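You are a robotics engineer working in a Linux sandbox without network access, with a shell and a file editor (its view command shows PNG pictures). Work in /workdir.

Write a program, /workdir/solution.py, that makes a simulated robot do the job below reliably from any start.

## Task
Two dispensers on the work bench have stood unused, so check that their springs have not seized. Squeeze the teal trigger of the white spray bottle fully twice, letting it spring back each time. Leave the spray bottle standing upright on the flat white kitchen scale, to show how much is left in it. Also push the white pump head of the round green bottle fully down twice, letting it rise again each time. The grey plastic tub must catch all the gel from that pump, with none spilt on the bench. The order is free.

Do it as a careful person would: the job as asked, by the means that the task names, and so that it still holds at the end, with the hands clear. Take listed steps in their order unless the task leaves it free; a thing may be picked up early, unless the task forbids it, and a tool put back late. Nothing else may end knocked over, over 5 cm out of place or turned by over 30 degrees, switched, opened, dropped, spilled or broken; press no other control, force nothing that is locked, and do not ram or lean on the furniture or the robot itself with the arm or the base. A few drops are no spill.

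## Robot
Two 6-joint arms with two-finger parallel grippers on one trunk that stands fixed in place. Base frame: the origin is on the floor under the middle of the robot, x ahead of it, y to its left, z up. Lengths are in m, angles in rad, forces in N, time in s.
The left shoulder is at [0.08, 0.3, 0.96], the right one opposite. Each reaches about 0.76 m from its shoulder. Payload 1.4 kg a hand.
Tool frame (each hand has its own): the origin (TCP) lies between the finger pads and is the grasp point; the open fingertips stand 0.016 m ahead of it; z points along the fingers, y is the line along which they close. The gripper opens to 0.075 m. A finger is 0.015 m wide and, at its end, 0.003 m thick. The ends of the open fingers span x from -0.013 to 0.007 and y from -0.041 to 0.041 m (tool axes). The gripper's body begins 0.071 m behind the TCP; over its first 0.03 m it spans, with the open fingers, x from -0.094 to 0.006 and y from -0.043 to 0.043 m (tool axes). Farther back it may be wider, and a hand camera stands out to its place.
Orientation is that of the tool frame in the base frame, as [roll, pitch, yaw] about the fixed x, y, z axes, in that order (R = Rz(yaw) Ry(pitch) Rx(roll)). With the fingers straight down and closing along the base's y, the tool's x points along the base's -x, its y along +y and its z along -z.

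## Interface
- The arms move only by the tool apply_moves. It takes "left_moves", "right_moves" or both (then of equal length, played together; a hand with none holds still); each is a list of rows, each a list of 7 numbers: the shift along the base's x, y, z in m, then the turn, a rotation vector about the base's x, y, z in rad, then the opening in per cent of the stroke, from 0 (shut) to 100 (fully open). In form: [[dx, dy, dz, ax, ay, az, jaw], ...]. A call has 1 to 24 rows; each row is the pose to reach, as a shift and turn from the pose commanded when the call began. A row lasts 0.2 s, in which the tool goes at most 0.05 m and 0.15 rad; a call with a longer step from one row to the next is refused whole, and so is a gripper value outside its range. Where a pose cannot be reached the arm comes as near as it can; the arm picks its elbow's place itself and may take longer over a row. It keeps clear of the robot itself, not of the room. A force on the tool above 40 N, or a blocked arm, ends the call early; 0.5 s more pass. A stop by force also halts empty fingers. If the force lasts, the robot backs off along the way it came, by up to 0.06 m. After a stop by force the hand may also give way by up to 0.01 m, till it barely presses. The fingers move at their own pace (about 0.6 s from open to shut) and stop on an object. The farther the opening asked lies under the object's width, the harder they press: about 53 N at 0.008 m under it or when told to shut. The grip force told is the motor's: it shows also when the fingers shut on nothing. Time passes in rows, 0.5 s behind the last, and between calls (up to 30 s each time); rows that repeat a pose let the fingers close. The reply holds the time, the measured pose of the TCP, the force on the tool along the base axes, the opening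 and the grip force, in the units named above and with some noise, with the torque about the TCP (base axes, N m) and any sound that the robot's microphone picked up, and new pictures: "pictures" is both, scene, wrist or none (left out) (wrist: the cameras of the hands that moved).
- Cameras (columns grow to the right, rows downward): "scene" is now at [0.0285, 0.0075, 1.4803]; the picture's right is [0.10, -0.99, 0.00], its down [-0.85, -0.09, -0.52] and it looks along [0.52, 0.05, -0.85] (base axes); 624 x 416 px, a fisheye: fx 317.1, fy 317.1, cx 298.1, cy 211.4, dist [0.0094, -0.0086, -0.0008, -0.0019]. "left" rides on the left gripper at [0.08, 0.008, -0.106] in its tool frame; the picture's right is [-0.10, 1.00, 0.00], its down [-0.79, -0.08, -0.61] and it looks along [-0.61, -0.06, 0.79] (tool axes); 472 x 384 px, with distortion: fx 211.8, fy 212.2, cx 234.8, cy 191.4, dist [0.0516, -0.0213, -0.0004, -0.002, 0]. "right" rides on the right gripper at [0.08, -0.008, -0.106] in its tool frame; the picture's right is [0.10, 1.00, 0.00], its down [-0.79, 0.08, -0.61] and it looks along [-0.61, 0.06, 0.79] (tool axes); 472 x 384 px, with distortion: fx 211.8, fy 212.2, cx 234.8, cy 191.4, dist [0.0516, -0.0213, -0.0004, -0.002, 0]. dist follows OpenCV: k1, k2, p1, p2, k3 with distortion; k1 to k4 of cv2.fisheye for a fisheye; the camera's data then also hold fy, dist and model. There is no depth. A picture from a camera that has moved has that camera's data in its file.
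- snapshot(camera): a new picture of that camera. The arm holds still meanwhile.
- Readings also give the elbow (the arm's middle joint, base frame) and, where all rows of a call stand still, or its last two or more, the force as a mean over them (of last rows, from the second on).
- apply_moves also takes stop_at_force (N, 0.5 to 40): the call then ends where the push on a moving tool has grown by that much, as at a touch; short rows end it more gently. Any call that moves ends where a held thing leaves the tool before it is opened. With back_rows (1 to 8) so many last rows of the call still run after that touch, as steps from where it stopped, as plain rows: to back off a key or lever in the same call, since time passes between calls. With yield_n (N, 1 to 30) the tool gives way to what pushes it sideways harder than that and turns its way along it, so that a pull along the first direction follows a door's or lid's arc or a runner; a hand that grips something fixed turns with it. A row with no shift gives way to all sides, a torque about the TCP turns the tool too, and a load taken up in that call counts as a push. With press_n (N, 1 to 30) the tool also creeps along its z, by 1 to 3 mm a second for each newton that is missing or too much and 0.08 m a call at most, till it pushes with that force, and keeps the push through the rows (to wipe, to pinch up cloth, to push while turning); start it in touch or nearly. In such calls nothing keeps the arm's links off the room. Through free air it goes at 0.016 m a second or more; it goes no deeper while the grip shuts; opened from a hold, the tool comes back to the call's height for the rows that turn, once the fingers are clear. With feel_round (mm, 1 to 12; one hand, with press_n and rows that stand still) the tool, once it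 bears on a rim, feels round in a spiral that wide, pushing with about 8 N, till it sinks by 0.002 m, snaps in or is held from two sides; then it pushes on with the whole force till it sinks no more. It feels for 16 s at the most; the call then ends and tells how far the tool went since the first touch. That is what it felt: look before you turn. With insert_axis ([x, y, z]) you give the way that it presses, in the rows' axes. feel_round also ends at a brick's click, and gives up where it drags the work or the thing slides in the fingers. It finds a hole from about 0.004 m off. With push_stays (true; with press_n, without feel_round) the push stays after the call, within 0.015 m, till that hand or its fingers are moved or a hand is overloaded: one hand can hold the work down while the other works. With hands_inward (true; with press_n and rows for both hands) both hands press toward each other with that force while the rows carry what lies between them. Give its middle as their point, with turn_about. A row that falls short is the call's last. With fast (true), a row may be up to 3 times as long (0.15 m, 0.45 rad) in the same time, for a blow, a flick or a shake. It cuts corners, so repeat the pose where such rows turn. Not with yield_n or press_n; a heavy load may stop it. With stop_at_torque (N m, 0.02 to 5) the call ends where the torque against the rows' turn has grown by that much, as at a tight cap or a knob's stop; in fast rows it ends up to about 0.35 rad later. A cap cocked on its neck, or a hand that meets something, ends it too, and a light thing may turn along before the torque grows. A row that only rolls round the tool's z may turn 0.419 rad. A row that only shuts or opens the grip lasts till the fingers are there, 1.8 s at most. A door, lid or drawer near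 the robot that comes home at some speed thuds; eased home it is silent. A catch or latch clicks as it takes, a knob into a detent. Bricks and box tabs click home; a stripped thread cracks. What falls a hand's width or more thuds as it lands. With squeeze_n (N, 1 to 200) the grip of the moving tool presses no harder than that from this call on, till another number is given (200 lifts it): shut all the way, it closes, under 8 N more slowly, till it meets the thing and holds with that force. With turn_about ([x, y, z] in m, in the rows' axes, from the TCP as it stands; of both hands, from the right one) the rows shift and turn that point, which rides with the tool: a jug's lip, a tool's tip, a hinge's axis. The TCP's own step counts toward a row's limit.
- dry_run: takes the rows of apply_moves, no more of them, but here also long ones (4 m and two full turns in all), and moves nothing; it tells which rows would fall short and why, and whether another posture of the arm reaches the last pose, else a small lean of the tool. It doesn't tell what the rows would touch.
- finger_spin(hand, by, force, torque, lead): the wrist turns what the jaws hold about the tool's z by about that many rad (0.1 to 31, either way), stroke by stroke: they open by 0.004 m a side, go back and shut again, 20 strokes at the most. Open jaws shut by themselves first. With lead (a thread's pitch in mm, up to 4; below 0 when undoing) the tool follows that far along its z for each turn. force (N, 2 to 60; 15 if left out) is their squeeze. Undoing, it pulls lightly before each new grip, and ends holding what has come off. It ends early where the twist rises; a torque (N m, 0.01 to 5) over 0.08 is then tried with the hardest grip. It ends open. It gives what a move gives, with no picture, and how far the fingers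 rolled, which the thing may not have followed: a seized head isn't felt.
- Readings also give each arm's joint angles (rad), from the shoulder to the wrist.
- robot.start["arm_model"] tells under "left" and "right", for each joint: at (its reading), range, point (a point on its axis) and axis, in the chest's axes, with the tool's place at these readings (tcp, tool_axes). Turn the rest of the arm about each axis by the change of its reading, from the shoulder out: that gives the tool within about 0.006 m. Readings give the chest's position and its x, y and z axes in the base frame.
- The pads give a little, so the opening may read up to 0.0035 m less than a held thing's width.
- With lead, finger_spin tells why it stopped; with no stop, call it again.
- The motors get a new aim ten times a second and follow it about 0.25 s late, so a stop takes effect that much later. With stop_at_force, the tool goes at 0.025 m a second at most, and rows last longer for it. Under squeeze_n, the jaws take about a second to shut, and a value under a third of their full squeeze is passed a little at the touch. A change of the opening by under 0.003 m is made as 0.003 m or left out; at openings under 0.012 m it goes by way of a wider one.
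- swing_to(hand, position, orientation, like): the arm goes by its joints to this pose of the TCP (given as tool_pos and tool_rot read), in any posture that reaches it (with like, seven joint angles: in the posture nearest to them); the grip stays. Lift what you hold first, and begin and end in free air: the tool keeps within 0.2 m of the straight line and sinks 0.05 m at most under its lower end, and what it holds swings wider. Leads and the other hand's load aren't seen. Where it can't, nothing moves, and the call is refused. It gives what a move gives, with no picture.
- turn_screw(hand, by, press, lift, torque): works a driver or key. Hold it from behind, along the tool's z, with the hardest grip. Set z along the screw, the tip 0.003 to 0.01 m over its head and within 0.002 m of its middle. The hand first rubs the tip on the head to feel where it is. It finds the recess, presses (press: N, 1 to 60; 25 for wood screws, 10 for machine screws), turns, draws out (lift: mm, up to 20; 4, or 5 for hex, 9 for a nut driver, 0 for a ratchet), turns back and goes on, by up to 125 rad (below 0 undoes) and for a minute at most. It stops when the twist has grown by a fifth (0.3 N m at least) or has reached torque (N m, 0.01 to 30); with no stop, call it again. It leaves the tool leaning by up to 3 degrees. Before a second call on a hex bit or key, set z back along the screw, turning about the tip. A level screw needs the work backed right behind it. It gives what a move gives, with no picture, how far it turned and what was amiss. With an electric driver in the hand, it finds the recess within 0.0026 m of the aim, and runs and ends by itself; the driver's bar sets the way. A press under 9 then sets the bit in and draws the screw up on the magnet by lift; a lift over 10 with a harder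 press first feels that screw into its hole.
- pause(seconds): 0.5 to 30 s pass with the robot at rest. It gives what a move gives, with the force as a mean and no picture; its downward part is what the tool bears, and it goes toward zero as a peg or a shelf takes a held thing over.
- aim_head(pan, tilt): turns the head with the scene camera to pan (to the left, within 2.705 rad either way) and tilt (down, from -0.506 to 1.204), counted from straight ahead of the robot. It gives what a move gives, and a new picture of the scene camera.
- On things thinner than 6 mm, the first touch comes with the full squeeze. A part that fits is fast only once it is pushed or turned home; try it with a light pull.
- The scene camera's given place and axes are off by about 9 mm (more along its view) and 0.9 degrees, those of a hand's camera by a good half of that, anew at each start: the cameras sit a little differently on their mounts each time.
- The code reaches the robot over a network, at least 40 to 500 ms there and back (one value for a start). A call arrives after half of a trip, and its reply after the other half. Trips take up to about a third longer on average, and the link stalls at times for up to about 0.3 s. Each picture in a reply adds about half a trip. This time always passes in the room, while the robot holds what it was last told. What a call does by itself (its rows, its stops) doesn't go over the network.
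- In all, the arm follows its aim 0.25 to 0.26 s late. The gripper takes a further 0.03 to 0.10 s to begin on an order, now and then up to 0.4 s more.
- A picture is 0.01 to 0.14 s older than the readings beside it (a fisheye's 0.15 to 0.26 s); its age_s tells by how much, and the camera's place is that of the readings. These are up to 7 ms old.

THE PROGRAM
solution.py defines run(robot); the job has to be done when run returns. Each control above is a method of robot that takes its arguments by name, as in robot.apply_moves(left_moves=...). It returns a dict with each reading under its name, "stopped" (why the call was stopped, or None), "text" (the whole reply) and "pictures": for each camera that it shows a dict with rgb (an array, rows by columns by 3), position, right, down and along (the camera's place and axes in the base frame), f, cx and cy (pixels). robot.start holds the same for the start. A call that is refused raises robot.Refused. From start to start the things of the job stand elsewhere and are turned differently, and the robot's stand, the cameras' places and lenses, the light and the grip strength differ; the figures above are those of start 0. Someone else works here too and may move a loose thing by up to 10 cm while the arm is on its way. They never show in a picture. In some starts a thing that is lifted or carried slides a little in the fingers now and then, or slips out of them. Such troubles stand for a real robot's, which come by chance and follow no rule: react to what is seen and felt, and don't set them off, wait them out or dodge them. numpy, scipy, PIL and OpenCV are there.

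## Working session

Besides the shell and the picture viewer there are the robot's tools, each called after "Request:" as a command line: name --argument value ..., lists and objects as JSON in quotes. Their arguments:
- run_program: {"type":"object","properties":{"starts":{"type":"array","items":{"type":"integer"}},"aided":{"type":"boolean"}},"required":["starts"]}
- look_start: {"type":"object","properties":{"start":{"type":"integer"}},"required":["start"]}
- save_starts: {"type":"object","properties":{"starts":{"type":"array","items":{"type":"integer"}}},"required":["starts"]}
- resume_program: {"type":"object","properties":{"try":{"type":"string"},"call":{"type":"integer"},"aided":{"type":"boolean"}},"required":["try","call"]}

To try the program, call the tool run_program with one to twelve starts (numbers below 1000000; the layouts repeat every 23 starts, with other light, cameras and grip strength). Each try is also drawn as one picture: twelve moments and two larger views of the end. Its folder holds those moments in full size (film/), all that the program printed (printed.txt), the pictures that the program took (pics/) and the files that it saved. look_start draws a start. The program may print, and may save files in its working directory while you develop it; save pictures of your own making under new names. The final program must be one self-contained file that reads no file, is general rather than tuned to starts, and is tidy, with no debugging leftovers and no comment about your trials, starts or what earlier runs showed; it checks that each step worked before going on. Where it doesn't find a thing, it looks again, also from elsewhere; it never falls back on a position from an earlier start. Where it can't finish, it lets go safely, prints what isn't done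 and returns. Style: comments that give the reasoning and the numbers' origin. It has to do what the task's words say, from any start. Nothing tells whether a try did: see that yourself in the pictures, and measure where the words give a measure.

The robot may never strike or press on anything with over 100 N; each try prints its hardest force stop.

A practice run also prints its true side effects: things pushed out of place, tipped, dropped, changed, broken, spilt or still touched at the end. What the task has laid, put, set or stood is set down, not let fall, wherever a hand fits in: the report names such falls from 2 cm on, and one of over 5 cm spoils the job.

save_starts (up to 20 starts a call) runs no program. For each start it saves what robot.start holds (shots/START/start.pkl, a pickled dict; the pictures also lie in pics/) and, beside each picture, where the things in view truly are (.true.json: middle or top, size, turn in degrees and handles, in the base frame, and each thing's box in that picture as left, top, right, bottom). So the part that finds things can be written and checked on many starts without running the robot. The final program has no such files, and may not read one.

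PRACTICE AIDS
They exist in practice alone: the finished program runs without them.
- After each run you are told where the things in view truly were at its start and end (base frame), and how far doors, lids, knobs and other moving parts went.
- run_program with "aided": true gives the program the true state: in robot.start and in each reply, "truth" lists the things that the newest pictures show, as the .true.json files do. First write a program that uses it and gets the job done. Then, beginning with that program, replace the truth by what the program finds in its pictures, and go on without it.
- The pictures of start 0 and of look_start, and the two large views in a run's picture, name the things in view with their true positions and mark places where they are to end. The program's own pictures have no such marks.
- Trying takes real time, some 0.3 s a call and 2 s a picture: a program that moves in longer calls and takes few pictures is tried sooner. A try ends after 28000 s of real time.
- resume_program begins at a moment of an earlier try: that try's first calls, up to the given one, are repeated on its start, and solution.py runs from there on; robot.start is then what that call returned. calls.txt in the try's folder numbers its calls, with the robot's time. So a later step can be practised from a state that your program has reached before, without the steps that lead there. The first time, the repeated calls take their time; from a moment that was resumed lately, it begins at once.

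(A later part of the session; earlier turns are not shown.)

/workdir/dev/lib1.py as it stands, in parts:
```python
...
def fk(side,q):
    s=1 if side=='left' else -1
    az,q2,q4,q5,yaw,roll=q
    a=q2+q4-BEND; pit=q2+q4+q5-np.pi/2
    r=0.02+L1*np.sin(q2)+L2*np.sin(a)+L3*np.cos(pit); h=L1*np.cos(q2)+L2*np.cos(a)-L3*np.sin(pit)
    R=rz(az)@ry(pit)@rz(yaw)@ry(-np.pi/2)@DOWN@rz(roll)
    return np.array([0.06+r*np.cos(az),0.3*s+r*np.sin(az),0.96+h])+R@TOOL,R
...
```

Request:
run_program --starts '[0,1]' --aided true

```text
start 0: the program ran to its end; ended at 43 s after 46 calls; force stops 0; side effects: none; picture: runs/010_start0/film.png
truly, at the start (base frame, m): spray bottle trigger middle [0.504, 0.043, 1.085], turned to -0.0 degrees (shut 0.0, open 20.0); spray bottle middle [0.532, 0.066, 0.995], turned 39.0 degrees; kitchen scale pan top [0.548, 0.26, 0.878], turned -90.0 degrees; stain gel pump middle [0.592, -0.15, 1.038], slid to -0.0 (shut 0.0, open 0.013); kitchen scale tare button middle [0.444, 0.205, 0.879], slid to -0.0 (shut 0.0, open 0.002); kitchen scale middle [0.53, 0.26, 0.869], turned -90.0 degrees; drip tub middle [0.57, -0.2, 0.91], turned 90.0 degrees; sponge middle [0.7, 0.32, 0.876]; stain gel pump bottle middle [0.57, -0.15, 0.934], turned 90.0 degrees; soap end middle [0.73, 0.13, 0.867], turned 60.0 degrees; face cloth middle [0.53, 0.679, 0.863], its own corners [[0.621, 0.572, 0.863], [0.638, 0.768, 0.863], [0.442, 0.783, 0.863], [0.422, 0.59, 0.864]], 100% lying open; enamel bowl middle [0.82, 0.23, 0.888], turned 90.0 degrees; docket pad middle [0.72, -0.42, 0.864], turned -90.0 degrees; dosing cup middle [0.82, 0.4, 0.898], turned -90.0 degrees; soap end middle [0.76, 0.06, 0.863], turned 110.0 degrees
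truly, at the end (base frame, m): spray bottle trigger middle [0.504, 0.043, 1.085], turned to -0.0 degrees (shut 0.0, open 20.0); spray bottle middle [0.532, 0.066, 0.995], turned 39.0 degrees; kitchen scale pan top [0.548, 0.26, 0.878], turned -90.0 degrees; stain gel pump middle [0.592, -0.15, 1.038], slid to -0.0 (shut 0.0, open 0.013); stain gel pump bottle middle [0.57, -0.15, 0.934], turned 90.0 degrees; kitchen scale tare button middle [0.444, 0.205, 0.879], slid to -0.0 (shut 0.0, open 0.002); kitchen scale middle [0.53, 0.26, 0.869], turned -90.0 degrees; drip tub middle [0.57, -0.2, 0.91], turned 90.0 degrees; bobble remover switch middle [0.836, -0.07, 0.977], turned to -0.0 degrees (shut 0.0, open 50.0); sponge middle [0.7, 0.32, 0.876]; bobble remover middle [0.84, -0.07, 0.914], turned -90.0 degrees
truly, parts that move: spray bottle trigger turns from 0 (shut) to 20 (open) degrees: -0 at the start, -0 to -0 on the way, -0 at the end; stain gel pump slides from 0 (shut) to 13 (open) mm: -0 at the start, -0 to 13 on the way, -0 at the end; kitchen scale tare button slides from 0 (shut) to 2 (open) mm: -0 at the start, -0 to -0 on the way, -0 at the end; bobble remover switch turns from 0 (shut) to 50 (open) degrees: -0 at the start, -0 to -0 on the way, -0 at the end
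go left [0.367 0.303 1.   ] err [ 0.4  0.6 -4.9]
go right [ 0.277 -0.298  1.   ] err [-0.7  0.3 -1.4]
go left [0.36 0.33 1.13] err [-1.1 -0.5 -0.8]
go right [ 0.36 -0.33  1.13] err [-1.   0.3  0.5]
pump [ 0.57  -0.15   1.049] (np.float64(0.006357475614837682), 75)
go right [ 0.546 -0.226  1.11 ] err [1.8 0.2 1.1]
go right [ 0.567 -0.149  1.079] err [ 0.4 -0.1 -3.7]
moved? [0. 0. 0.]
go right [ 0.567 -0.149  1.058] err [-0.1 -0.3  2.7]

0 3 now 0.0024 dp [0.4 0.1 3.2] rot [ 0.006 -0.012  0.005] F [ 1.7 -1.7  5.5] lag [ 0.002  0.031  0.037  0.028 -0.023 -0.027] [0.57, -0.15, 0.934] 0

0 6 now 0.0042 dp [ 1.  -0.4  0.1] rot [ 0.008 -0.013  0.004] F [ 0.8 -1.7 10.8] lag [ 0.003  0.046  0.047  0.059 -0.039 -0.047] [0.57, -0.15, 0.934] 0

0 9 now 0.0059 dp [ 1.6 -0.6 -2.3] rot [ 0.007 -0.016  0.   ] F [ 2.3 -0.5 12.4] lag [ 0.003  0.065  0.057  0.083 -0.051 -0.062] [0.57, -0.15, 0.934] 0

0 12 now 0.0075 dp [ 1.7 -0.7 -4.9] rot [ 0.006 -0.02  -0.005] F [ 1.1 -1.5 15.7] lag [ 0.003  0.087  0.062  0.11  -0.062 -0.077] [0.57, -0.15, 0.934] 0

0 15 now 0.009 dp [ 2.1 -0.7 -7.6] rot [ 0.002 -0.019 -0.011] F [ 1.3 -1.  18.2] lag [ 0.003  0.108  0.073  0.116 -0.071 -0.081] [0.57, -0.15, 0.934] 0

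0 18 now 0.0103 dp [  2.2  -0.8 -10.2] rot [ 0.002 -0.015 -0.013] F [-0.2  0.  21.2] lag [ 0.004  0.128  0.084  0.132 -0.085 -0.096] [0.57, -0.15, 0.934] 0

0 21 now 0.011 dp [  2.1  -0.8 -13.1] rot [ 0.003 -0.004 -0.014] F [-1.1 -0.2 22.7] lag [ 0.004  0.143  0.092  0.149 -0.1   -0.112] [0.57, -0.15, 0.934] 0

0 24 now 0.0125 dp [  2.3  -0.7 -15.9] rot [ 0.003  0.007 -0.012] F [ 1.7 -1.5 26.6] lag [ 0.003  0.156  0.108  0.154 -0.117 -0.121] [0.57, -0.15, 0.934] 0

0 27 now 0.013 dp [  3.2  -1.  -21.7] rot [ 0.003  0.016 -0.016] F [ 2.9 -2.  28.4] lag [ 0.004  0.165  0.113  0.183 -0.129 -0.139] [0.57, -0.15, 0.934] 0
go right [ 0.567 -0.149  1.079] err [-0.2 -0.4 -0.8]
up -0.0
go right [ 0.567 -0.149  1.058] err [-0.5 -0.4  2.7]

1 13.5 now 0.0078 dp [ 1.6 -0.5 -5.6] rot [ 0.005 -0.007 -0.007] F [ 0.1 -1.  16.2] lag [ 0.004  0.106  0.066  0.081 -0.069 -0.069] [0.57, -0.15, 0.934] 0

1 28 now 0.013 dp [  2.9  -1.3 -21.8] rot [ 0.005  0.011 -0.016] F [ 4.6 -1.3 29.4] lag [ 0.006  0.18   0.106  0.188 -0.137 -0.138] [0.57, -0.15, 0.934] 0
go right [ 0.567 -0.149  1.079] err [-102.6   -0.3   24. ]
up -0.0
go right [ 0.546 -0.226  1.11 ] err [-12.   34.1  95. ]
go right [ 0.36 -0.33  1.13] err [172.9 137.8  76.3]

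start 1: the program ran to its end; ended at 44 s after 46 calls; force stops 0; side effects: none; picture: runs/010_start1/film.png
truly, at the start (base frame, m): spray bottle middle [0.511, 0.033, 0.995], turned 171.0 degrees; kitchen scale pan top [0.598, 0.26, 0.878], turned -90.0 degrees; stain gel pump middle [0.642, -0.15, 1.038], slid to -0.0 (shut 0.0, open 0.013); kitchen scale middle [0.58, 0.26, 0.869], turned -90.0 degrees; drip tub middle [0.62, -0.2, 0.91], turned 90.0 degrees; stain gel pump bottle middle [0.62, -0.15, 0.934], turned 90.0 degrees; sponge middle [0.75, 0.32, 0.876]; soap end middle [0.78, 0.13, 0.867], turned 60.0 degrees; face cloth middle [0.58, 0.679, 0.863], its own corners [[0.671, 0.572, 0.863], [0.688, 0.768, 0.863], [0.492, 0.783, 0.863], [0.472, 0.59, 0.864]], 100% lying open
truly, at the end (base frame, m): spray bottle middle [0.511, 0.033, 0.995], turned 171.0 degrees; kitchen scale pan top [0.598, 0.26, 0.878], turned -90.0 degrees; stain gel pump middle [0.636, -0.144, 1.038], slid to -0.0 (shut 0.0, open 0.013); kitchen scale middle [0.58, 0.26, 0.869], turned -90.0 degrees; stain gel pump bottle middle [0.615, -0.146, 0.934], turned 94.0 degrees; drip tub middle [0.62, -0.2, 0.91], turned 90.0 degrees
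truly, parts that move: stain gel pump slides from 0 (shut) to 13 (open) mm: -0 at the start, -0 to 12.8 on the way, -0 at the end; bobble remover switch turns from 0 (shut) to 50 (open) degrees: -0 at the start, -0 to -0 on the way, -0 at the end
ne
go right [ 0.596 -0.226  1.11 ] err [-5.7  2.4 14.6]
STOP stopped in row 3 (right hand): the arm was blocked; the commanded pose is now the measured one
go right [ 0.617 -0.149  1.079] err [  1.  -14.8   6.7]
moved? [0.003 0.005 0.   ]
go right [ 0.617 -0.149  1.058] err [-1.5 -1.8 17.7]

0 3 now 0.0037 dp [-4.4 -1.8 13.8] rot [ 0.009 -0.037 -0.004] F [-1.3 -0.6  5.8] lag [ 0.011  0.084  0.019  0.039 -0.022 -0.008] [0.622, -0.145, 0.934] 0

0 6 now 0.0046 dp [-3.6 -1.5 11.1] rot [ 0.007 -0.034 -0.009] F [ 5.7 -2.3  9.5] lag [ 0.01   0.103  0.034  0.051 -0.033 -0.02 ] [0.622, -0.145, 0.934] 0

0 9 now 0.0066 dp [-2.9 -1.5  7.4] rot [ 0.004 -0.03  -0.014] F [ 1.5 -0.2 12.6] lag [ 0.01   0.123  0.047  0.058 -0.042 -0.025] [0.622, -0.145, 0.934] 0

0 12 now 0.008 dp [-2.9 -1.3  4.5] rot [ 0.002 -0.032 -0.026] F [ 8.3 -0.9 16.3] lag [ 0.01   0.154  0.036  0.096 -0.045 -0.044] [0.622, -0.145, 0.934] 0

0 15 now 0.0089 dp [-2.6 -1.5  0.9] rot [-0.002 -0.032 -0.03 ] F [ 4.4 -0.6 18.5] lag [ 0.01   0.176  0.048  0.103 -0.056 -0.045] [0.622, -0.145, 0.934] 0

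0 18 now 0.0108 dp [-3.1 -1.8 -4.5] rot [-0.002 -0.031 -0.033] F [ 6.8 -1.  21.6] lag [ 0.01   0.199  0.043  0.138 -0.069 -0.062] [0.622, -0.145, 0.934] 0

0 21 now 0.0118 dp [-3.  -1.8 -7.7] rot [-0.006 -0.027 -0.04 ] F [ 4.2 -0.9 23.8] lag [ 0.01   0.222  0.044  0.152 -0.077 -0.066] [0.622, -0.146, 0.934] 0

0 24 now 0.0128 dp [ -2.5  -1.7 -10.5] rot [-0.006 -0.02  -0.046] F [ 1.9 -1.3 26.8] lag [ 0.01   0.242  0.048  0.178 -0.086 -0.084] [0.622, -0.146, 0.934] 0
STOP stopped in row 1 (right hand): the arm was blocked (hand on something outside); the commanded pose is now the measured one

0 27 now 0.0012 dp [-8.  -2.5  9.1] rot [ 0.007 -0.051 -0.031] F [-7.5  0.4  5.3] lag [0. 0. 0. 0. 0. 0.] [0.621, -0.145, 0.934] 0
go right [ 0.617 -0.149  1.079] err [ 1.2 -2.2 -3.5]
up 0.0007
go right [ 0.617 -0.149  1.058] err [-2.  -1.7  9.2]

1 13.5 now 0.0108 dp [-0.3 -1.1 -4.8] rot [0.015 0.015 0.011] F [ 1.5 -2.  21.2] lag [ 0.009  0.083  0.12   0.071 -0.115 -0.096] [0.621, -0.145, 0.934] 0
STOP stopped in row 3 (right hand): the arm was blocked (hand on something outside); the commanded pose is now the measured one

1 28 now 0.0004 dp [-5.8 -2.6  1.4] rot [0.03  0.031 0.04 ] F [-14.6   1.3   3. ] lag [0. 0. 0. 0. 0. 0.] [0.615, -0.146, 0.934] 0
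go right [ 0.617 -0.149  1.079] err [ 4.5 -1.  -8.5]
up -0.0
go right [ 0.596 -0.226  1.11 ] err [  8.6   4.3 -17.5]
go right [ 0.36 -0.33  1.13] err [  6.7   1.7 -23.8]
```

```bash
cd /workdir/dev; python3 - <<'EOF'
from lib1 import *
np.set_printoptions(precision=3,suppress=True,linewidth=200)
for r,sl in(('010_start1',slice(5,14)),('010_start0',slice(34,44))):
    L=pickle.load(open(f'../runs/{r}/log.pkl','rb'))
    for e in L[sl]:
        if e['kind']=='move': print(e['t'],e['n'],'qc',e['qc'],'q',e['q'],'pc',fk(e['h'],e['qc'])[0],'\n   ',e['text'][:900].replace('\n',' | '))
        else: print('pic',e['tag'],e['p'])
    print()
EOF
```

```text
12.6 13 qc [-0.181  1.053  0.44   0.793  1.464  0.859] q [-0.178  1.041  0.432  0.78   1.455  0.829] pc [ 0.596 -0.226  1.11 ] 
    clock: 12.6 | left_tool_pos: [0.36, 0.3298, 1.1313] | left_tool_rot: [-3.135, 1.064, -3.131] | left_ft_force: [1.4, 0.3, 2.1] | left_torque: [-0.03, 0.02, 0.02] | left_finger_gap: 0.075 | left_grasp_force: 0.1 | left_joint angles: [-0.168, -0.546, 0.0, 1.946, 0.684, 1.428, -0.077] | left_elbow: [-0.0558, 0.2809, 1.1848] | right_tool_pos: [0.5962, -0.2247, 1.1157] | right_tool_rot: [1.644, 0.063, 2.878] | right_ft_force: [-8.9, 2.1, -2.0] | right_torque: [-0.11, -0.14, -0.08] | right_finger_gap: 0.0 | right_grasp_force: 32.0 | right_joint angles: [-0.178, 1.035, 0.0, 0.442, 0.775, 0.117, 0.829] | right_elbow: [0.3028, -0.3439, 1.0951] | right joints allow a turn about the tool's z of: [1.222, -2.967] | chest position: [-0.0001, 0.0002, 0.96] | chest axes: [[1.0, 0.0, 0.0], [0.0, 1.0, 0.0], [0.0, 0.0, 1.0]] | head pan, tilt: [0.0, 0.799]
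14.0 1 qc [-0.183  1.063  0.446  0.803  1.471  0.883] q [-0.178  1.009  0.473  0.777  1.466  0.877] pc [ 0.597 -0.228  1.105] 
    clock: 14.0 | left_tool_pos: [0.3601, 0.3296, 1.1312] | left_tool_rot: [-3.135, 1.064, -3.131] | left_ft_force: [0.2, -0.4, -0.6] | left_torque: [0.0, 0.02, 0.02] | left_finger_gap: 0.075 | left_grasp_force: 0.0 | left_joint angles: [-0.166, -0.546, 0.0, 1.946, 0.684, 1.429, -0.075] | left_elbow: [-0.0563, 0.281, 1.1862] | right_tool_pos: [0.5907, -0.2239, 1.1242] | right_tool_rot: [1.637, 0.009, 2.883] | right_ft_force: [-10.3, 2.2, -1.0] | right_torque: [-0.03, -0.02, -0.02] | right_finger_gap: 0.0 | right_grasp_force: 32.4 | right_joint angles: [-0.178, 1.009, 0.0, 0.471, 0.778, 0.105, 0.878] | right_elbow: [0.3002, -0.3429, 1.1009] | right joints allow a turn about the tool's z of: [1.222, -2.967] | chest position: [-0.0001, 0.0002, 0.96] | chest axes: [[1.0, 0.0, 0.0], [0.0, 1.0, 0.0], [0.0, 0.0, 1.0]] | head pan, tilt: [0.0, 0.799] | stops so far: 1 | stopped in row 1 (right hand): the arm was blocked; the commanded pose is 
pic pump far [ 0.591 -0.224  1.124]
15.6 3 qc [-0.038  0.946  0.871  0.059  1.336  1.273] q [-0.132  1.058  0.605  0.499  1.427  1.048] pc [ 0.617 -0.149  1.079] 
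    clock: 15.6 | left_tool_pos: [0.36, 0.3298, 1.1312] | left_tool_rot: [-3.135, 1.064, -3.131] | left_ft_force: [-0.6, -0.1, -0.7] | left_torque: [0.02, -0.03, 0.0] | left_finger_gap: 0.075 | left_grasp_force: 0.1 | left_joint angles: [-0.166, -0.546, 0.0, 1.946, 0.684, 1.429, -0.077] | left_elbow: [-0.0563, 0.281, 1.1862] | right_tool_pos: [0.615, -0.2019, 1.075] | right_tool_rot: [1.651, -0.063, 2.885] | right_ft_force: [-7.5, 3.7, -5.1] | right_torque: [0.0, -0.11, 0.0] | right_finger_gap: 0.0 | right_grasp_force: 32.3 | right_joint angles: [-0.133, 1.056, 0.0, 0.607, 0.497, 0.145, 1.049] | right_elbow: [0.308, -0.3331, 1.09] | right joints allow a turn about the tool's z of: [1.047, -3.142] | the right wrist leant on something, up to 12 N | chest position: [-0.0001, 0.0003, 0.96] | chest axes: [[1.0, 0.0, 0.0], [0.0, 1.0, -0.0001], [0.0, 0.0001, 1.0]] | head pan, tilt: [0.0, 0.799] | stops so far: 2 | stopped in row 3 (right hand)
16.8 2 qc [-0.056  0.969  0.818  0.147  1.354  1.228] q [-0.064  0.971  0.77   0.209  1.355  1.189] pc [ 0.618 -0.16   1.077] 
    clock: 16.8 | left_tool_pos: [0.36, 0.3295, 1.1312] | left_tool_rot: [-3.135, 1.064, -3.131] | left_ft_force: [1.1, 0.4, 0.2] | left_torque: [-0.01, 0.0, 0.01] | left_finger_gap: 0.075 | left_grasp_force: 0.0 | left_joint angles: [-0.166, -0.546, 0.0, 1.946, 0.684, 1.429, -0.075] | left_elbow: [-0.0563, 0.281, 1.1862] | right_tool_pos: [0.6181, -0.164, 1.0857] | right_tool_rot: [1.65, 0.011, 2.878] | right_ft_force: [15.3, -3.6, 0.2] | right_torque: [0.07, 0.05, 0.09] | right_finger_gap: 0.0 | right_grasp_force: 32.7 | right_joint angles: [-0.063, 0.969, 0.0, 0.777, 0.197, 0.216, 1.197] | right_elbow: [0.2969, -0.3151, 1.109] | right joints allow a turn about the tool's z of: [0.873, -3.316] | chest position: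 [-0.0001, 0.0002, 0.96] | chest axes: [[1.0, 0.0, 0.0], [0.0, 1.0, 0.0], [0.0, 0.0, 1.0]] | head pan, tilt: [0.0, 0.799] | stops so far: 2
pic pump near [ 0.618 -0.164  1.086]
17.9 1 qc [-0.038  0.952  0.943 -0.019  1.336  1.273] q [-0.042  0.957  0.907  0.034  1.341  1.231] pc [ 0.617 -0.149  1.058] 
    clock: 17.9 | left_tool_pos: [0.3601, 0.3293, 1.1312] | left_tool_rot: [-3.135, 1.064, -3.131] | left_ft_force: [-0.8, 0.8, 0.0] | left_torque: [0.01, 0.0, 0.02] | left_finger_gap: 0.075 | left_grasp_force: 0.1 | left_joint angles: [-0.164, -0.546, 0.0, 1.946, 0.684, 1.429, -0.075] | left_elbow: [-0.0563, 0.281, 1.1862] | right_tool_pos: [0.6175, -0.1518, 1.062] | right_tool_rot: [1.644, 0.021, 2.883] | right_ft_force: [12.8, -2.3, 0.9] | right_torque: [0.01, 0.05, 0.08] | right_finger_gap: 0.0 | right_grasp_force: 32.6 | right_joint angles: [-0.042, 0.958, 0.0, 0.906, 0.031, 0.23, 1.234] | right_elbow: [0.2959, -0.31, 1.112] | right joints allow a turn about the tool's z of: [0.698, -3.316] | chest position: [-0.0001, 0.0002, 0.96] | chest axes: [[1.0, 0.0, 0.0], [0.0, 1.0, 0.0], [0.0, 0.0, 1.0]] | head pan, tilt: [0.0, 0.799] | stops so far: 2
19.0 1 qc [-0.034  0.948  0.973 -0.062  1.332  1.307] q [-0.041  0.929  0.921 -0.004  1.337  1.259] pc [ 0.617 -0.147  1.055] 
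    clock: 19.0 | left_tool_pos: [0.3601, 0.3294, 1.1312] | left_tool_rot: [-3.135, 1.064, -3.131] | left_ft_force: [-0.2, 0.4, -0.2] | left_torque: [-0.01, 0.01, 0.0] | left_finger_gap: 0.075 | left_grasp_force: 0.1 | left_joint angles: [-0.166, -0.546, 0.0, 1.946, 0.684, 1.429, -0.075] | left_elbow: [-0.0563, 0.281, 1.1862] | right_tool_pos: [0.6156, -0.151, 1.0757] | right_tool_rot: [1.634, 0.043, 2.878] | right_ft_force: [5.2, -2.0, 3.0] | right_torque: [-0.01, 0.02, -0.01] | right_finger_gap: 0.0 | right_grasp_force: 32.9 | right_joint angles: [-0.04, 0.929, 0.0, 0.923, -0.005, 0.236, 1.258] | right_elbow: [0.291, -0.309, 1.1181] | right joints allow a turn about the tool's z of: [0.698, -3.316] | chest position: [-0.0001, 0.0002, 0.96] | chest axes: [[1.0, 0.0, 0.0], [0.0, 1.0, 0.0], [0.0, 0.0, 1.0]] | head pan, tilt: [0.0, 0.799] | stops so far: 2
20.1 2 qc [-0.031  0.995  1.027 -0.081  1.316  1.308] q [-0.041  0.911  1.008 -0.12   1.338  1.316] pc [ 0.619 -0.145  1.013] 
    clock: 20.1 | left_tool_pos: [0.3601, 0.3294, 1.1312] | left_tool_rot: [-3.135, 1.064, -3.131] | left_ft_force: [0.0, -0.3, -0.4] | left_torque: [0.05, 0.04, 0.0] | left_finger_gap: 0.075 | left_grasp_force: 0.1 | left_joint angles: [-0.166, -0.546, 0.0, 1.946, 0.684, 1.429, -0.075] | left_elbow: [-0.0563, 0.281, 1.1862] | right_tool_pos: [0.6127, -0.151, 1.0678] | right_tool_rot: [1.623, 0.033, 2.875] | right_ft_force: [-1.3, -0.6, 5.8] | right_torque: [0.12, 0.08, 0.32] | right_finger_gap: 0.0 | right_grasp_force: 32.5 | right_joint angles: [-0.042, 0.911, 0.0, 1.005, -0.115, 0.234, 1.312] | right_elbow: [0.289, -0.309, 1.1221] | right joints allow a turn about the tool's z of: [0.698, -3.316] | chest position: [-0.0001, 0.0002, 0.96] | chest axes: [[1.0, 0.0, 0.0], [0.0, 1.0, 0.0], [0.0, 0.0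, 1.0]] | head pan, tilt: [0.0, 0.799] | stops so far: 2

31.4 1 qc [-0.041  0.716  1.363 -0.199  1.34   1.268] q [-0.045  0.698  1.358 -0.182  1.34   1.258] pc [ 0.567 -0.149  1.058] 
    clock: 31.4 | left_tool_pos: [0.3585, 0.3297, 1.1284] | left_tool_rot: [3.142, 1.065, -3.137] | left_ft_force: [0.9, -0.6, 1.4] | left_torque: [-0.01, 0.04, 0.06] | left_finger_gap: 0.0749 | left_grasp_force: 0.1 | left_joint angles: [-0.166, -0.557, 0.0, 1.963, 0.675, 1.428, -0.079] | left_elbow: [-0.058, 0.2801, 1.1839] | right_tool_pos: [0.5656, -0.1508, 1.0669] | right_tool_rot: [1.639, 0.017, 2.878] | right_ft_force: [2.6, -0.3, 1.7] | right_torque: [0.05, 0.15, 0.0] | right_finger_gap: 0.0 | right_grasp_force: 40.4 | right_joint angles: [-0.045, 0.7, 0.0, 1.354, -0.178, 0.23, 1.255] | right_elbow: [0.2498, -0.3081, 1.1619] | right joints allow a turn about the tool's z of: [0.698, -3.316] | chest position: [-0.0, 0.0, 0.9599] | chest axes: [[1.0, 0.0, 0.0], [0.0, 1.0, 0.0], [0.0, 0.0, 1.0]] | head pan, tilt: [0.002, 0.801]
32.2 1 qc [-0.039  0.731  1.368 -0.212  1.339  1.276] q [-0.042  0.712  1.356 -0.18   1.341  1.256] pc [ 0.568 -0.148  1.051] 
    clock: 32.2 | left_tool_pos: [0.3585, 0.3297, 1.1283] | left_tool_rot: [3.142, 1.065, -3.137] | left_ft_force: [1.3, -1.3, 2.1] | left_torque: [0.0, 0.06, 0.07] | left_finger_gap: 0.0749 | left_grasp_force: 0.0 | left_joint angles: [-0.166, -0.557, 0.0, 1.963, 0.675, 1.428, -0.079] | left_elbow: [-0.058, 0.2801, 1.1839] | right_tool_pos: [0.5666, -0.1496, 1.0607] | right_tool_rot: [1.642, 0.005, 2.881] | right_ft_force: [-1.6, -1.0, 1.9] | right_torque: [-0.04, 0.04, -0.08] | right_finger_gap: 0.0 | right_grasp_force: 39.9 | right_joint angles: [-0.042, 0.712, 0.0, 1.358, -0.183, 0.23, 1.258] | right_elbow: [0.2518, -0.3079, 1.1599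] | right joints allow a turn about the tool's z of: [0.698, -3.316] | chest position: [-0.0, 0.0, 0.9599] | chest axes: [[1.0, 0.0, 0.0], [0.0, 1.0, 0.0], [0.0, 0.0, 1.0]] | head pan, tilt: [0.002, 0.801]
33.7 3 qc [-0.038  0.836  1.459 -0.197  1.267  1.229] q [-0.042  0.73   1.393 -0.278  1.336  1.298] pc [ 0.571 -0.148  0.964] 
    clock: 33.7 | left_tool_pos: [0.3585, 0.3297, 1.1283] | left_tool_rot: [3.142, 1.065, -3.137] | left_ft_force: [1.2, -1.3, 1.4] | left_torque: [-0.02, 0.07, 0.03] | left_finger_gap: 0.0749 | left_grasp_force: 0.0 | left_joint angles: [-0.166, -0.557, 0.0, 1.963, 0.675, 1.428, -0.079] | left_elbow: [-0.058, 0.2801, 1.1839] | right_tool_pos: [0.5687, -0.1497, 1.0484] | right_tool_rot: [1.634, 0.005, 2.873] | right_ft_force: [0.1, -1.0, 16.2] | right_torque: [-0.29, 0.12, -0.01] | right_finger_gap: 0.0 | right_grasp_force: 40.4 | right_joint angles: [-0.042, 0.731, 0.0, 1.395, -0.283, 0.236, 1.302] | right_elbow: [0.2559, -0.308, 1.1568] | right joints allow a turn about the tool's z of: [0.698, -3.316] | chest position: [-0.0003, 0.0, 0.9599] | chest axes: [[1.0, 0.0, 0.0004], [0.0, 1.0, 0.0], [-0.0004, 0.0, 1.0]] | head pan, tilt: [0.002, 0.801]
pic pump press [ 0.569 -0.15   1.048]
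35.1 3 qc [-0.038  0.932  1.525 -0.125  1.191  1.165] q [-0.044  0.752  1.419 -0.312  1.328  1.303] pc [ 0.559 -0.149  0.885] 
    clock: 35.1 | left_tool_pos: [0.3585, 0.3298, 1.1283] | left_tool_rot: [3.142, 1.065, -3.137] | left_ft_force: [0.8, -0.7, 1.1] | left_torque: [-0.03, 0.12, 0.09] | left_finger_gap: 0.0749 | left_grasp_force: 0.1 | left_joint angles: [-0.166, -0.557, 0.0, 1.963, 0.675, 1.428, -0.079] | left_elbow: [-0.058, 0.2801, 1.1839] | right_tool_pos: [0.57, -0.1505, 1.0322] | right_tool_rot: [1.639, -0.012, 2.864] | right_ft_force: [4.6, -1.3, 29.4] | right_torque: [-0.48, 0.11, 0.23] | right_finger_gap: 0.0 | right_grasp_force: 39.8 | right_joint angles: [-0.044, 0.754, 0.0, 1.417, -0.311, 0.243, 1.302] | right_elbow: [0.2599, -0.3089, 1.1529] | right joints allow a turn about the tool's z of: [0.873, -3.316] | chest position: [-0.0004, 0.0001, 0.9599] | chest axes: [[1.0, 0.0, 0.0005], [0.0, 1.0, -0.0001], [-0.0005, 0.0001, 1.0]] | head pan, tilt: [0.002, 0.801]
pic pump press [ 0.57  -0.15   1.032]
38.5 10 qc [-0.041  0.696  1.313 -0.127  1.34   1.268] q [-0.043  0.91   0.663 -0.683  1.41   1.918] pc [ 0.567 -0.149  1.079] 
    clock: 38.5 | left_tool_pos: [0.3585, 0.3297, 1.1282] | left_tool_rot: [-3.14, 1.065, -3.137] | left_ft_force: [1.3, -0.3, -0.3] | left_torque: [0.06, 0.05, 0.02] | left_finger_gap: 0.0749 | left_grasp_force: 0.1 | left_joint angles: [-0.166, -0.557, 0.0, 1.963, 0.677, 1.429, -0.079] | left_elbow: [-0.058, 0.2801, 1.1839] | right_tool_pos: [0.5776, -0.151, 1.2308] | right_tool_rot: [1.464, 0.325, 2.939] | right_ft_force: [-11.5, 2.9, -3.6] | right_torque: [0.04, -0.11, -0.05] | right_finger_gap: 0.0 | right_grasp_force: 40.3 | right_joint angles: [-0.042, 0.911, 0.0, 0.658, -0.677, 0.161, 1.916] | right_elbow: [0.2888, -0.3101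, 1.122] | right joints allow a turn about the tool's z of: [0.175, -3.84] | chest position: [-0.0, 0.0, 0.9599] | chest axes: [[1.0, 0.0, 0.0], [0.0, 1.0, 0.0], [0.0, 0.0, 1.0]] | head pan, tilt: [0.002, 0.801]
40.3 6 qc [-0.04   0.524  1.833  0.317  1.284  0.749] q [-0.045  0.41   1.536  0.397  1.463  0.77 ] pc [ 0.447 -0.147  0.961] 
    clock: 40.3 | left_tool_pos: [0.3585, 0.3297, 1.1282] | left_tool_rot: [-3.14, 1.065, -3.137] | left_ft_force: [-0.4, -0.3, 0.2] | left_torque: [-0.01, 0.02, 0.02] | left_finger_gap: 0.0749 | left_grasp_force: 0.0 | left_joint angles: [-0.166, -0.557, 0.0, 1.963, 0.677, 1.429, -0.079] | left_elbow: [-0.058, 0.2801, 1.1839] | right_tool_pos: [0.4645, -0.1495, 1.103] | right_tool_rot: [1.646, 0.032, 3.021] | right_ft_force: [7.2, -2.1, 1.0] | right_torque: [-0.02, 0.07, -0.03] | right_finger_gap: 0.0 | right_grasp_force: 40.1 | right_joint angles: [-0.045, 0.408, 0.0, 1.538, 0.394, 0.108, 0.773] | right_elbow: [0.1851, -0.306, 1.202] | right joints allow a turn about the tool's z of: [1.396, -2.967] | chest position: [-0.0, 0.0, 0.9599] | chest axes: [[1.0, 0.0, 0.0], [0.0, 1.0, 0.0], [0.0, 0.0, 1.0]] | head pan, tilt: [0.002, 0.801]
pic pump near [ 0.465 -0.149  1.103]
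42.2 7 qc [-0.199  0.724  1.014  0.674  1.477  0.732] q [-0.129  0.638  1.176 -0.789  1.524  1.908] pc [ 0.546 -0.226  1.11 ] 
    clock: 42.2 | left_tool_pos: [0.3585, 0.3297, 1.1282] | left_tool_rot: [-3.14, 1.065, -3.137] | left_ft_force: [-0.6, -0.7, 0.1] | left_torque: [-0.04, -0.01, 0.04] | left_finger_gap: 0.0749 | left_grasp_force: 0.0 | left_joint angles: [-0.166, -0.557, 0.0, 1.963, 0.677, 1.429, -0.079] | left_elbow: [-0.058, 0.2801, 1.1839] | right_tool_pos: [0.5344, -0.1922, 1.2046] | right_tool_rot: [1.546, 0.208, 2.967] | right_ft_force: [-10.6, 3.2, -2.7] | right_torque: [-0.02, 0.01, -0.07] | right_finger_gap: 0.0 | right_grasp_force: 40.6 | right_joint angles: [-0.129, 0.639, 0.0, 1.173, -0.773, 0.045, 1.897] | right_elbow: [0.236, -0.3228, 1.172] | right hand out of reach, approached as far as the arm can: row 5 (row 5: joint 5, 6 at its end (1 is at the shoulder); short by 0.018 m and 0.035 rad) | right joints allow a turn about the tool's z of: [0.175, -4.189] | chest position: [-0.0, 0.0, 0.9599] | chest axes: [[1.0, 0.0, 0.0], [0.0,
```

```bash
cd /workdir/dev; python3 - <<'EOF'
from lib1 import *
np.set_printoptions(precision=1,suppress=True,linewidth=200)
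for r,h in(('009_start2','left'),('009_start3','left'),('009_start0','left'),('009_start3','right')):
    L=[e for e in pickle.load(open(f'../runs/{r}/log.pkl','rb')) if e['kind']=='move' and e['h']==h]
    print(r,h)
    for a,e in list(zip(L,L[1:]))[:16]:
        print(' dqc',((e['qc']-a['qc'])*1000).round(),' dq',((e['q']-a['q'])*1000).round(),' lag',((e['qc']-e['q'])*1000).round(),'dp',(fk(h,e['qc'])[0]-e['p'])*1000)
EOF
```

```text
009_start2 left
 dqc [ 176. -506.  167. -717. -155.   77.]  dq [ 173. -503.  148. -702. -149.   72.]  lag [  4. -10.  12. -14.  -6.   4.] dp [-0.4  0.2  0.3]
 dqc [ -11.  775. -522.  -21. -967.  602.]  dq [  -7.  758. -507.  -32. -962.  599.]  lag [ -1.   6.  -2.  -3. -11.   7.] dp [ 0.9 -1.1 -0.3]
 dqc [-0.  5. -2. -2. -9.  6.]  dq [ -0.   3.  -3.   3. -10.   6.]  lag [ -1.   8.  -2.  -9. -10.   8.] dp [ 2. -1. -1.]
 dqc [-188. -288.  656. -905.  400. -556.]  dq [-187. -271.  641. -897.  384. -545.]  lag [ -2.  -9.  13. -17.   6.  -4.] dp [-1.2 -0.3  1. ]
 dqc [ -2.  -7.  11. -14.   5.  -3.]  dq [ -3. -11.  15. -10.  12.   0.]  lag [ -0.  -5.   9. -21.  -1.  -7.] dp [-0.5 -0.5  2.2]
 dqc [  77.  315. -286.    2. -380.   67.]  dq [  73.  300. -269.  -18. -374.   58.]  lag [ 3.  9. -8. -1. -7.  2.] dp [ 1.8  1.1 -1. ]
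 dqc [ 3.  8. -6. -1. -5.  2.]  dq [ 1.  4. -3.  1. -1.  0.]  lag [  5.  13. -11.  -3. -11.   4.] dp [ 2.4  1.6 -0.9]
 dqc [ -76.   95.   45. -363.   69. -201.]  dq [ -68.  101.   23. -363.   50. -199.]  lag [-4.  7. 11. -2.  8.  2.] dp [ 0.1 -1.1 -7.3]
 dqc [-3.  6.  9. -2.  6.  2.]  dq [-2.  4. 13. -0.  8.  3.]  lag [-4.  9.  7. -3.  6.  2.] dp [ 0.3 -1.5 -6.3]
 dqc [ 159. -114.  135.  -34. -163.   -2.]  dq [ 149. -102.  136.   -9. -145.   10.]  lag [  6.  -4.   6. -28. -12. -10.] dp [-1.5  1.7  3.2]
 dqc [  41. -794.  -40. 1339. 1044.   82.]  dq [  43. -794.  -32. 1305. 1030.   70.]  lag [ 4. -3. -2.  7.  3.  2.] dp [-1.5  1.5  0.3]
009_start3 left
 dqc [ 166. -863.  571. -775. -143.   78.]  dq [ 165. -868.  550. -755. -139.   79.]  lag [ 1. -7. 10. -9. -4. -1.] dp [-0.3 -0.3 -0.6]
 dqc [-816. -177.  290. -301.  482. -189.]  dq [-815. -185.  296. -300.  483. -188.]  lag [ 1.  1.  4. -9. -5. -2.] dp [ 0.7 -1.2 -0.1]
 dqc [ 1.  1.  3. -8. -4. -1.]  dq [ -3.  -0.   3. -10.   2.  -3.]  lag [  5.   2.   4.  -7. -10.  -0.] dp [ 0.9 -1.  -1.1]
 dqc [ 505.   68.  228. -444. -780.  182.]  dq [ 503.   67.  227. -449. -781.  173.]  lag [  7.   4.   6.  -3. -10.   8.] dp [ 0.4  1.1 -3.1]
 dqc [ 6.  3.  5. -2. -8.  7.]  dq [  6.   6.  -1.   1. -12.   9.]  lag [ 6.  0. 11. -6. -5.  6.] dp [ 0.   1.5 -3.8]
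 dqc [-429.   93.   43. -205.  725. -107.]  dq [-418.   88.   50. -203.  717.  -99.]  lag [-5.  5.  4. -7.  3. -2.] dp [-0.  -1.5 -2.1]
 dqc [-4.  4.  3. -6.  2. -2.]  dq [-6.  5.  1. -7.  4.  0.]  lag [-3.  4.  6. -6.  1. -4.] dp [-0.2 -0.9 -2.9]
 dqc [  42.  202.   27. -334.  -40.   29.]  dq [  35.  196.   30. -333.  -32.   20.]  lag [ 5. 10.  2. -7. -7.  5.] dp [ 1.5  0.4 -3.1]
 dqc [ 4.  8.  2. -6. -5.  4.]  dq [  5.  12.   2. -11.  -3.  -0.]  lag [  4.   6.   2.  -2. -10.   9.] dp [ 0.8  0.3 -2.6]
 dqc [ -99. -372.  158.  209.  100.   -4.]  dq [ -83. -356.  155.  186.   77.    0.]  lag [-12. -10.   5.  22.  14.   5.] dp [-3.1  0.4 -4.4]
 dqc [ 790.  170. -759. 1095. -473.   82.]  dq [ 766.  159. -748. 1110. -445.   75.]  lag [ 12.   1.  -6.   7. -13.  12.] dp [-0.8  1.9  1.2]
009_start0 left
 dqc [ 164. -864.  572. -773. -155.   76.]  dq [ 157. -880.  570. -767. -148.   72.]  lag [ 5.  3. -3. -3. -8.  4.] dp [1.1 0.5 0.8]
 dqc [-176.  348.  -23. -377. -682.  264.]  dq [-172.  331.   -9. -367. -670.  262.]  lag [  1.  21. -16. -13. -20.   6.] dp [ 4.8 -2.1  2.6]
 dqc [  0.  16. -13. -11. -16.   5.]  dq [  1.  22. -12.  -6. -26.   6.]  lag [ -0.  15. -18. -18. -10.   5.] dp [ 5.5 -1.3  5.3]
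 dqc [-314. -144.  396. -543.  579. -309.]  dq [-312. -133.  384. -551.  570. -302.]  lag [ -2.   4.  -5. -10.  -1.  -2.] dp [ 1.5 -1.4  3.1]
 dqc [-1.  3. -4. -8. -1. -2.]  dq [-2.  1. -2.  3. -0.  0.]  lag [ -0.   6.  -7. -21.  -1.  -4.] dp [ 3.  -1.5  5.7]
 dqc [ 197.  265. -133. -141. -493.   56.]  dq [ 191.  266. -130. -142. -486.   52.]  lag [  5.   6. -10. -20.  -8.  -1.] dp [3.3 0.7 5.6]
 dqc [  4.   5.  -8. -16.  -6.  -1.]  dq [  1.  -0.  -7. -19.   1.   0.]  lag [  8.  11. -10. -17. -15.  -1.] dp [3.2 1.1 3.1]
 dqc [ -73.  143.   11. -273.   71.  -95.]  dq [ -68.  145.   -3. -278.   64.  -92.]  lag [  3.   9.   3. -12.  -8.  -5.] dp [ 0.3  0.1 -3.1]
 dqc [  2.   7.   3. -10.  -6.  -4.]  dq [-0.  4.  2. -6.  0.  0.]  lag [  5.  12.   4. -15. -14.  -8.] dp [ 0.2  0.3 -4. ]
 dqc [-54. -12.   2.   9.  58.   4.]  dq [-46.  -1.   6.  -1.  41.  -0.]  lag [-3.  2. -0. -5.  3. -4.] dp [ 0.1 -1.1  0.5]
 dqc [-2.  1. -0. -4.  2. -4.]  dq [-3.  1.  0. -1.  4. -0.]  lag [-2.  2. -1. -9.  1. -8.] dp [ 0.2 -1.2  1.2]
 dqc [ 0.  1. -1. -4. -1. -3.]  dq [ 0. -0.  0. -0. -0.  0.]  lag [ -2.   4.  -2. -13.  -0. -11.] dp [ 0.4 -1.4  1.8]
 dqc [ -55.  101. -117.   23.   56.    7.]  dq [ -55.   97. -107.    5.   63.   -1.]  lag [ -2.   8. -12.   5.  -8.  -3.] dp [ 0.9 -2.3  0.5]
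 dqc [ -1.   6. -10.   4.  -6.  -3.]  dq [-1.  2. -4.  3. -1. -1.]  lag [ -2.  12. -18.   6. -13.  -5.] dp [ 1.4 -3.3  0.8]
 dqc [0. 0. 0. 0. 0. 0.]  dq [-1.  2. -3.  1. 19.  5.]  lag [ -1.  10. -15.   6. -31. -10.] dp [-1.5 -5.   0.6]
 dqc [0. 0. 0. 0. 0. 0.]  dq [-0. -0.  0.  1.  3.  3.]  lag [ -1.  11. -16.   5. -35. -12.] dp [-1.8 -5.3  0.9]
009_start3 right
 dqc [-164. -506.  167. -720.  141.  -75.]  dq [-156. -512.  155. -709.  131.  -72.]  lag [ -6.  -5.   9. -11.  11.  -4.] dp [ 0.2 -0.3 -0.1]
 dqc [ -29. 1278. -945.    2. 1328.  814.]  dq [ -34. 1250. -914.  -26. 1326.  814.]  lag [ -2.  22. -22.  17.  13.  -4.] dp [ 1.9 -1.5 -2.8]
 dqc [ -2.  18. -18.  14.  10.  -3.]  dq [ -0.  22. -20.  26.  12. -15.]  lag [ -3.  18. -21.   5.  11.   8.] dp [ 2.4 -2.2 -1. ]
 dqc [ 159.  -46.  317. -815. -147.  540.]  dq [ 155.  -11.  292. -818. -133.  548.]  lag [  1. -17.   4.   7.  -3.   0.] dp [-2.2  0.5  6.2]
 dqc [  1. -14.   3.   6.  -2.   0.]  dq [  1. -13.   6.  -2.   0.   3.]  lag [  1. -18.   1.  16.  -6.  -3.] dp [-1.9  0.4  6.7]
 dqc [ -1.  34.  47. -77.   2.  -0.]  dq [  1.   2.  49. -74.  -1.   2.]  lag [-1. 15. -0. 13. -3. -6.] dp [ 1.7 -0.5 -8.2]
 dqc [-1. 12. -0. 10. -2. -4.]  dq [-1. 13.  9. 12. -3. -4.]  lag [-1. 14. -9. 12. -2. -6.] dp [ 2.4 -0.5 -4.9]
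 dqc [ -0.  28.  17.  -2. -16. -15.]  dq [  2.   7.  -3.   3.  -1. -15.]  lag [ -3.  34.  10.   7. -18.  -6.] dp [  4.6  -1.6 -21.3]
 dqc [  0.  21.  17.  10. -16. -13.]  dq [-1.  5.  1.  1. -1. -4.]  lag [ -1.  50.  26.  16. -32. -14.] dp [  5.1  -1.  -35.8]
 dqc [  0.  21.  17.  10. -16. -13.]  dq [ -0.   4.  13. -40.  -0.  20.]  lag [ -1.  67.  30.  66. -48. -47.] dp [  5.   -1.1 -51.1]
 dqc [  0.  22.  17.  10. -16. -13.]  dq [-1.  2.  3.  5. -2. -8.]  lag [ -1.  86.  44.  72. -61. -52.] dp [  4.6  -0.9 -66.1]
 dqc [  0.  22.  16.  10. -16. -13.]  dq [-2.  4.  2. -4.  1. -3.]  lag [  2. 104.  59.  86. -78. -62.] dp [  3.1  -0.  -81.7]
 dqc [  0.  22.  16.  10. -16. -13.]  dq [ 2.  5.  1.  2. -1.  1.]  lag [ -0. 120.  74.  95. -93. -76.] dp [  1.3  -1.  -96.6]
 dqc [  0.  19.  13.  17. -16. -13.]  dq [ -0.   4.   9. -20.   1.  10.]  lag [   0.  135.   78.  132. -110. -100.] dp [  -0.7   -1.2 -109.7]
 dqc [  0.  19.  12.  17. -16. -13.]  dq [ 1.  2.  4.  2. -1. -3.]  lag [  -0.  152.   87.  147. -125. -110.] dp [  -3.2   -1.7 -123. ]
 dqc [   1. -206. -175.  -23.  128.  111.]  dq [  1. -36. -77. 143.  11. -10.]  lag [ -1. -18. -12. -19.  -7.  11.] dp [ 1.  -0.4 13.6]
```

```bash
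cd /workdir/dev; python3 - <<'EOF'
from lib1 import *
import glob
np.set_printoptions(precision=1,suppress=True,linewidth=200)
for f in sorted(glob.glob('../runs/009*/log.pkl')):
  for h in('left','right'):
    L=[e for e in pickle.load(open(f,'rb')) if e['kind']=='move' and e['h']==h]
    D=np.array([(e['q']-a['q'],e['qc']-e['q']) for a,e in zip(L,L[1:]) if abs(e['qc']-e['q']).max()<.03 and (e['qc']!=e['q']).any()])*1000
    o=[]
    for j in range(6):
        m=abs(D[:,0,j])>12
        A=np.c_[np.sign(D[m,0,j]),np.ones(m.sum())];x=np.linalg.lstsq(A,D[m,1,j],rcond=None)[0]
        o.append('f%5.1f b%5.1f s%4.1f'%(*x,np.std(A@x-D[m,1,j])))
    print(f[8:18],h[0],' | '.join(o))
EOF
```

```text
009_start0 l f  3.0 b  2.5 s 2.9 | f  6.8 b  4.8 s 6.2 | f  6.5 b -4.1 s 6.4 | f  8.3 b -4.3 s 5.0 | f  5.6 b -7.6 s 5.0 | f  4.9 b -1.7 s 3.6
009_start0 r f  1.8 b -0.9 s 0.2 | f  5.2 b -2.3 s 3.7 | f  8.8 b  1.6 s 9.3 | f -7.8 b -7.4 s10.2 | f  4.4 b  0.5 s 3.6 | f  6.2 b  4.1 s 4.1
009_start1 l f  4.1 b  2.6 s 4.3 | f  6.0 b -1.4 s 5.4 | f  9.0 b  9.1 s 3.1 | f  5.5 b-16.8 s 3.7 | f  6.4 b -3.5 s 5.2 | f  3.1 b  6.9 s 1.9
009_start1 r f  3.8 b -3.8 s 0.0 | f  6.1 b -6.1 s 0.0 | f  8.5 b  8.5 s 0.0 | f 10.9 b  0.8 s 0.0 | f  2.7 b  2.7 s 0.0 | f  5.9 b -5.9 s 6.1
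009_start2 l f  3.5 b  0.7 s 1.0 | f  6.9 b  0.6 s 2.7 | f  6.9 b  2.9 s 2.6 | f  7.0 b -0.3 s 6.2 | f  7.1 b -1.7 s 2.4 | f  2.3 b  1.7 s 2.5
009_start2 r f  2.5 b  0.9 s 2.0 | f  9.0 b -0.0 s 6.7 | f  6.6 b  1.1 s 7.0 | f -1.3 b -0.6 s11.2 | f  5.4 b -1.4 s 4.1 | f -1.6 b -4.2 s 9.1
009_start3 l f  5.8 b  0.6 s 4.5 | f  5.1 b -0.2 s 4.0 | f  5.5 b -0.4 s 2.2 | f 10.6 b  3.6 s 4.5 | f  6.2 b -2.1 s 5.7 | f  4.0 b  2.1 s 3.9
009_start3 r f  1.4 b -2.8 s 2.1 | f 16.1 b  2.1 s 5.8 | f  9.6 b -4.7 s 5.9 | f -4.2 b -0.2 s 9.9 | f  6.5 b  4.9 s 1.2 | f -1.4 b -1.5 s 4.1
```

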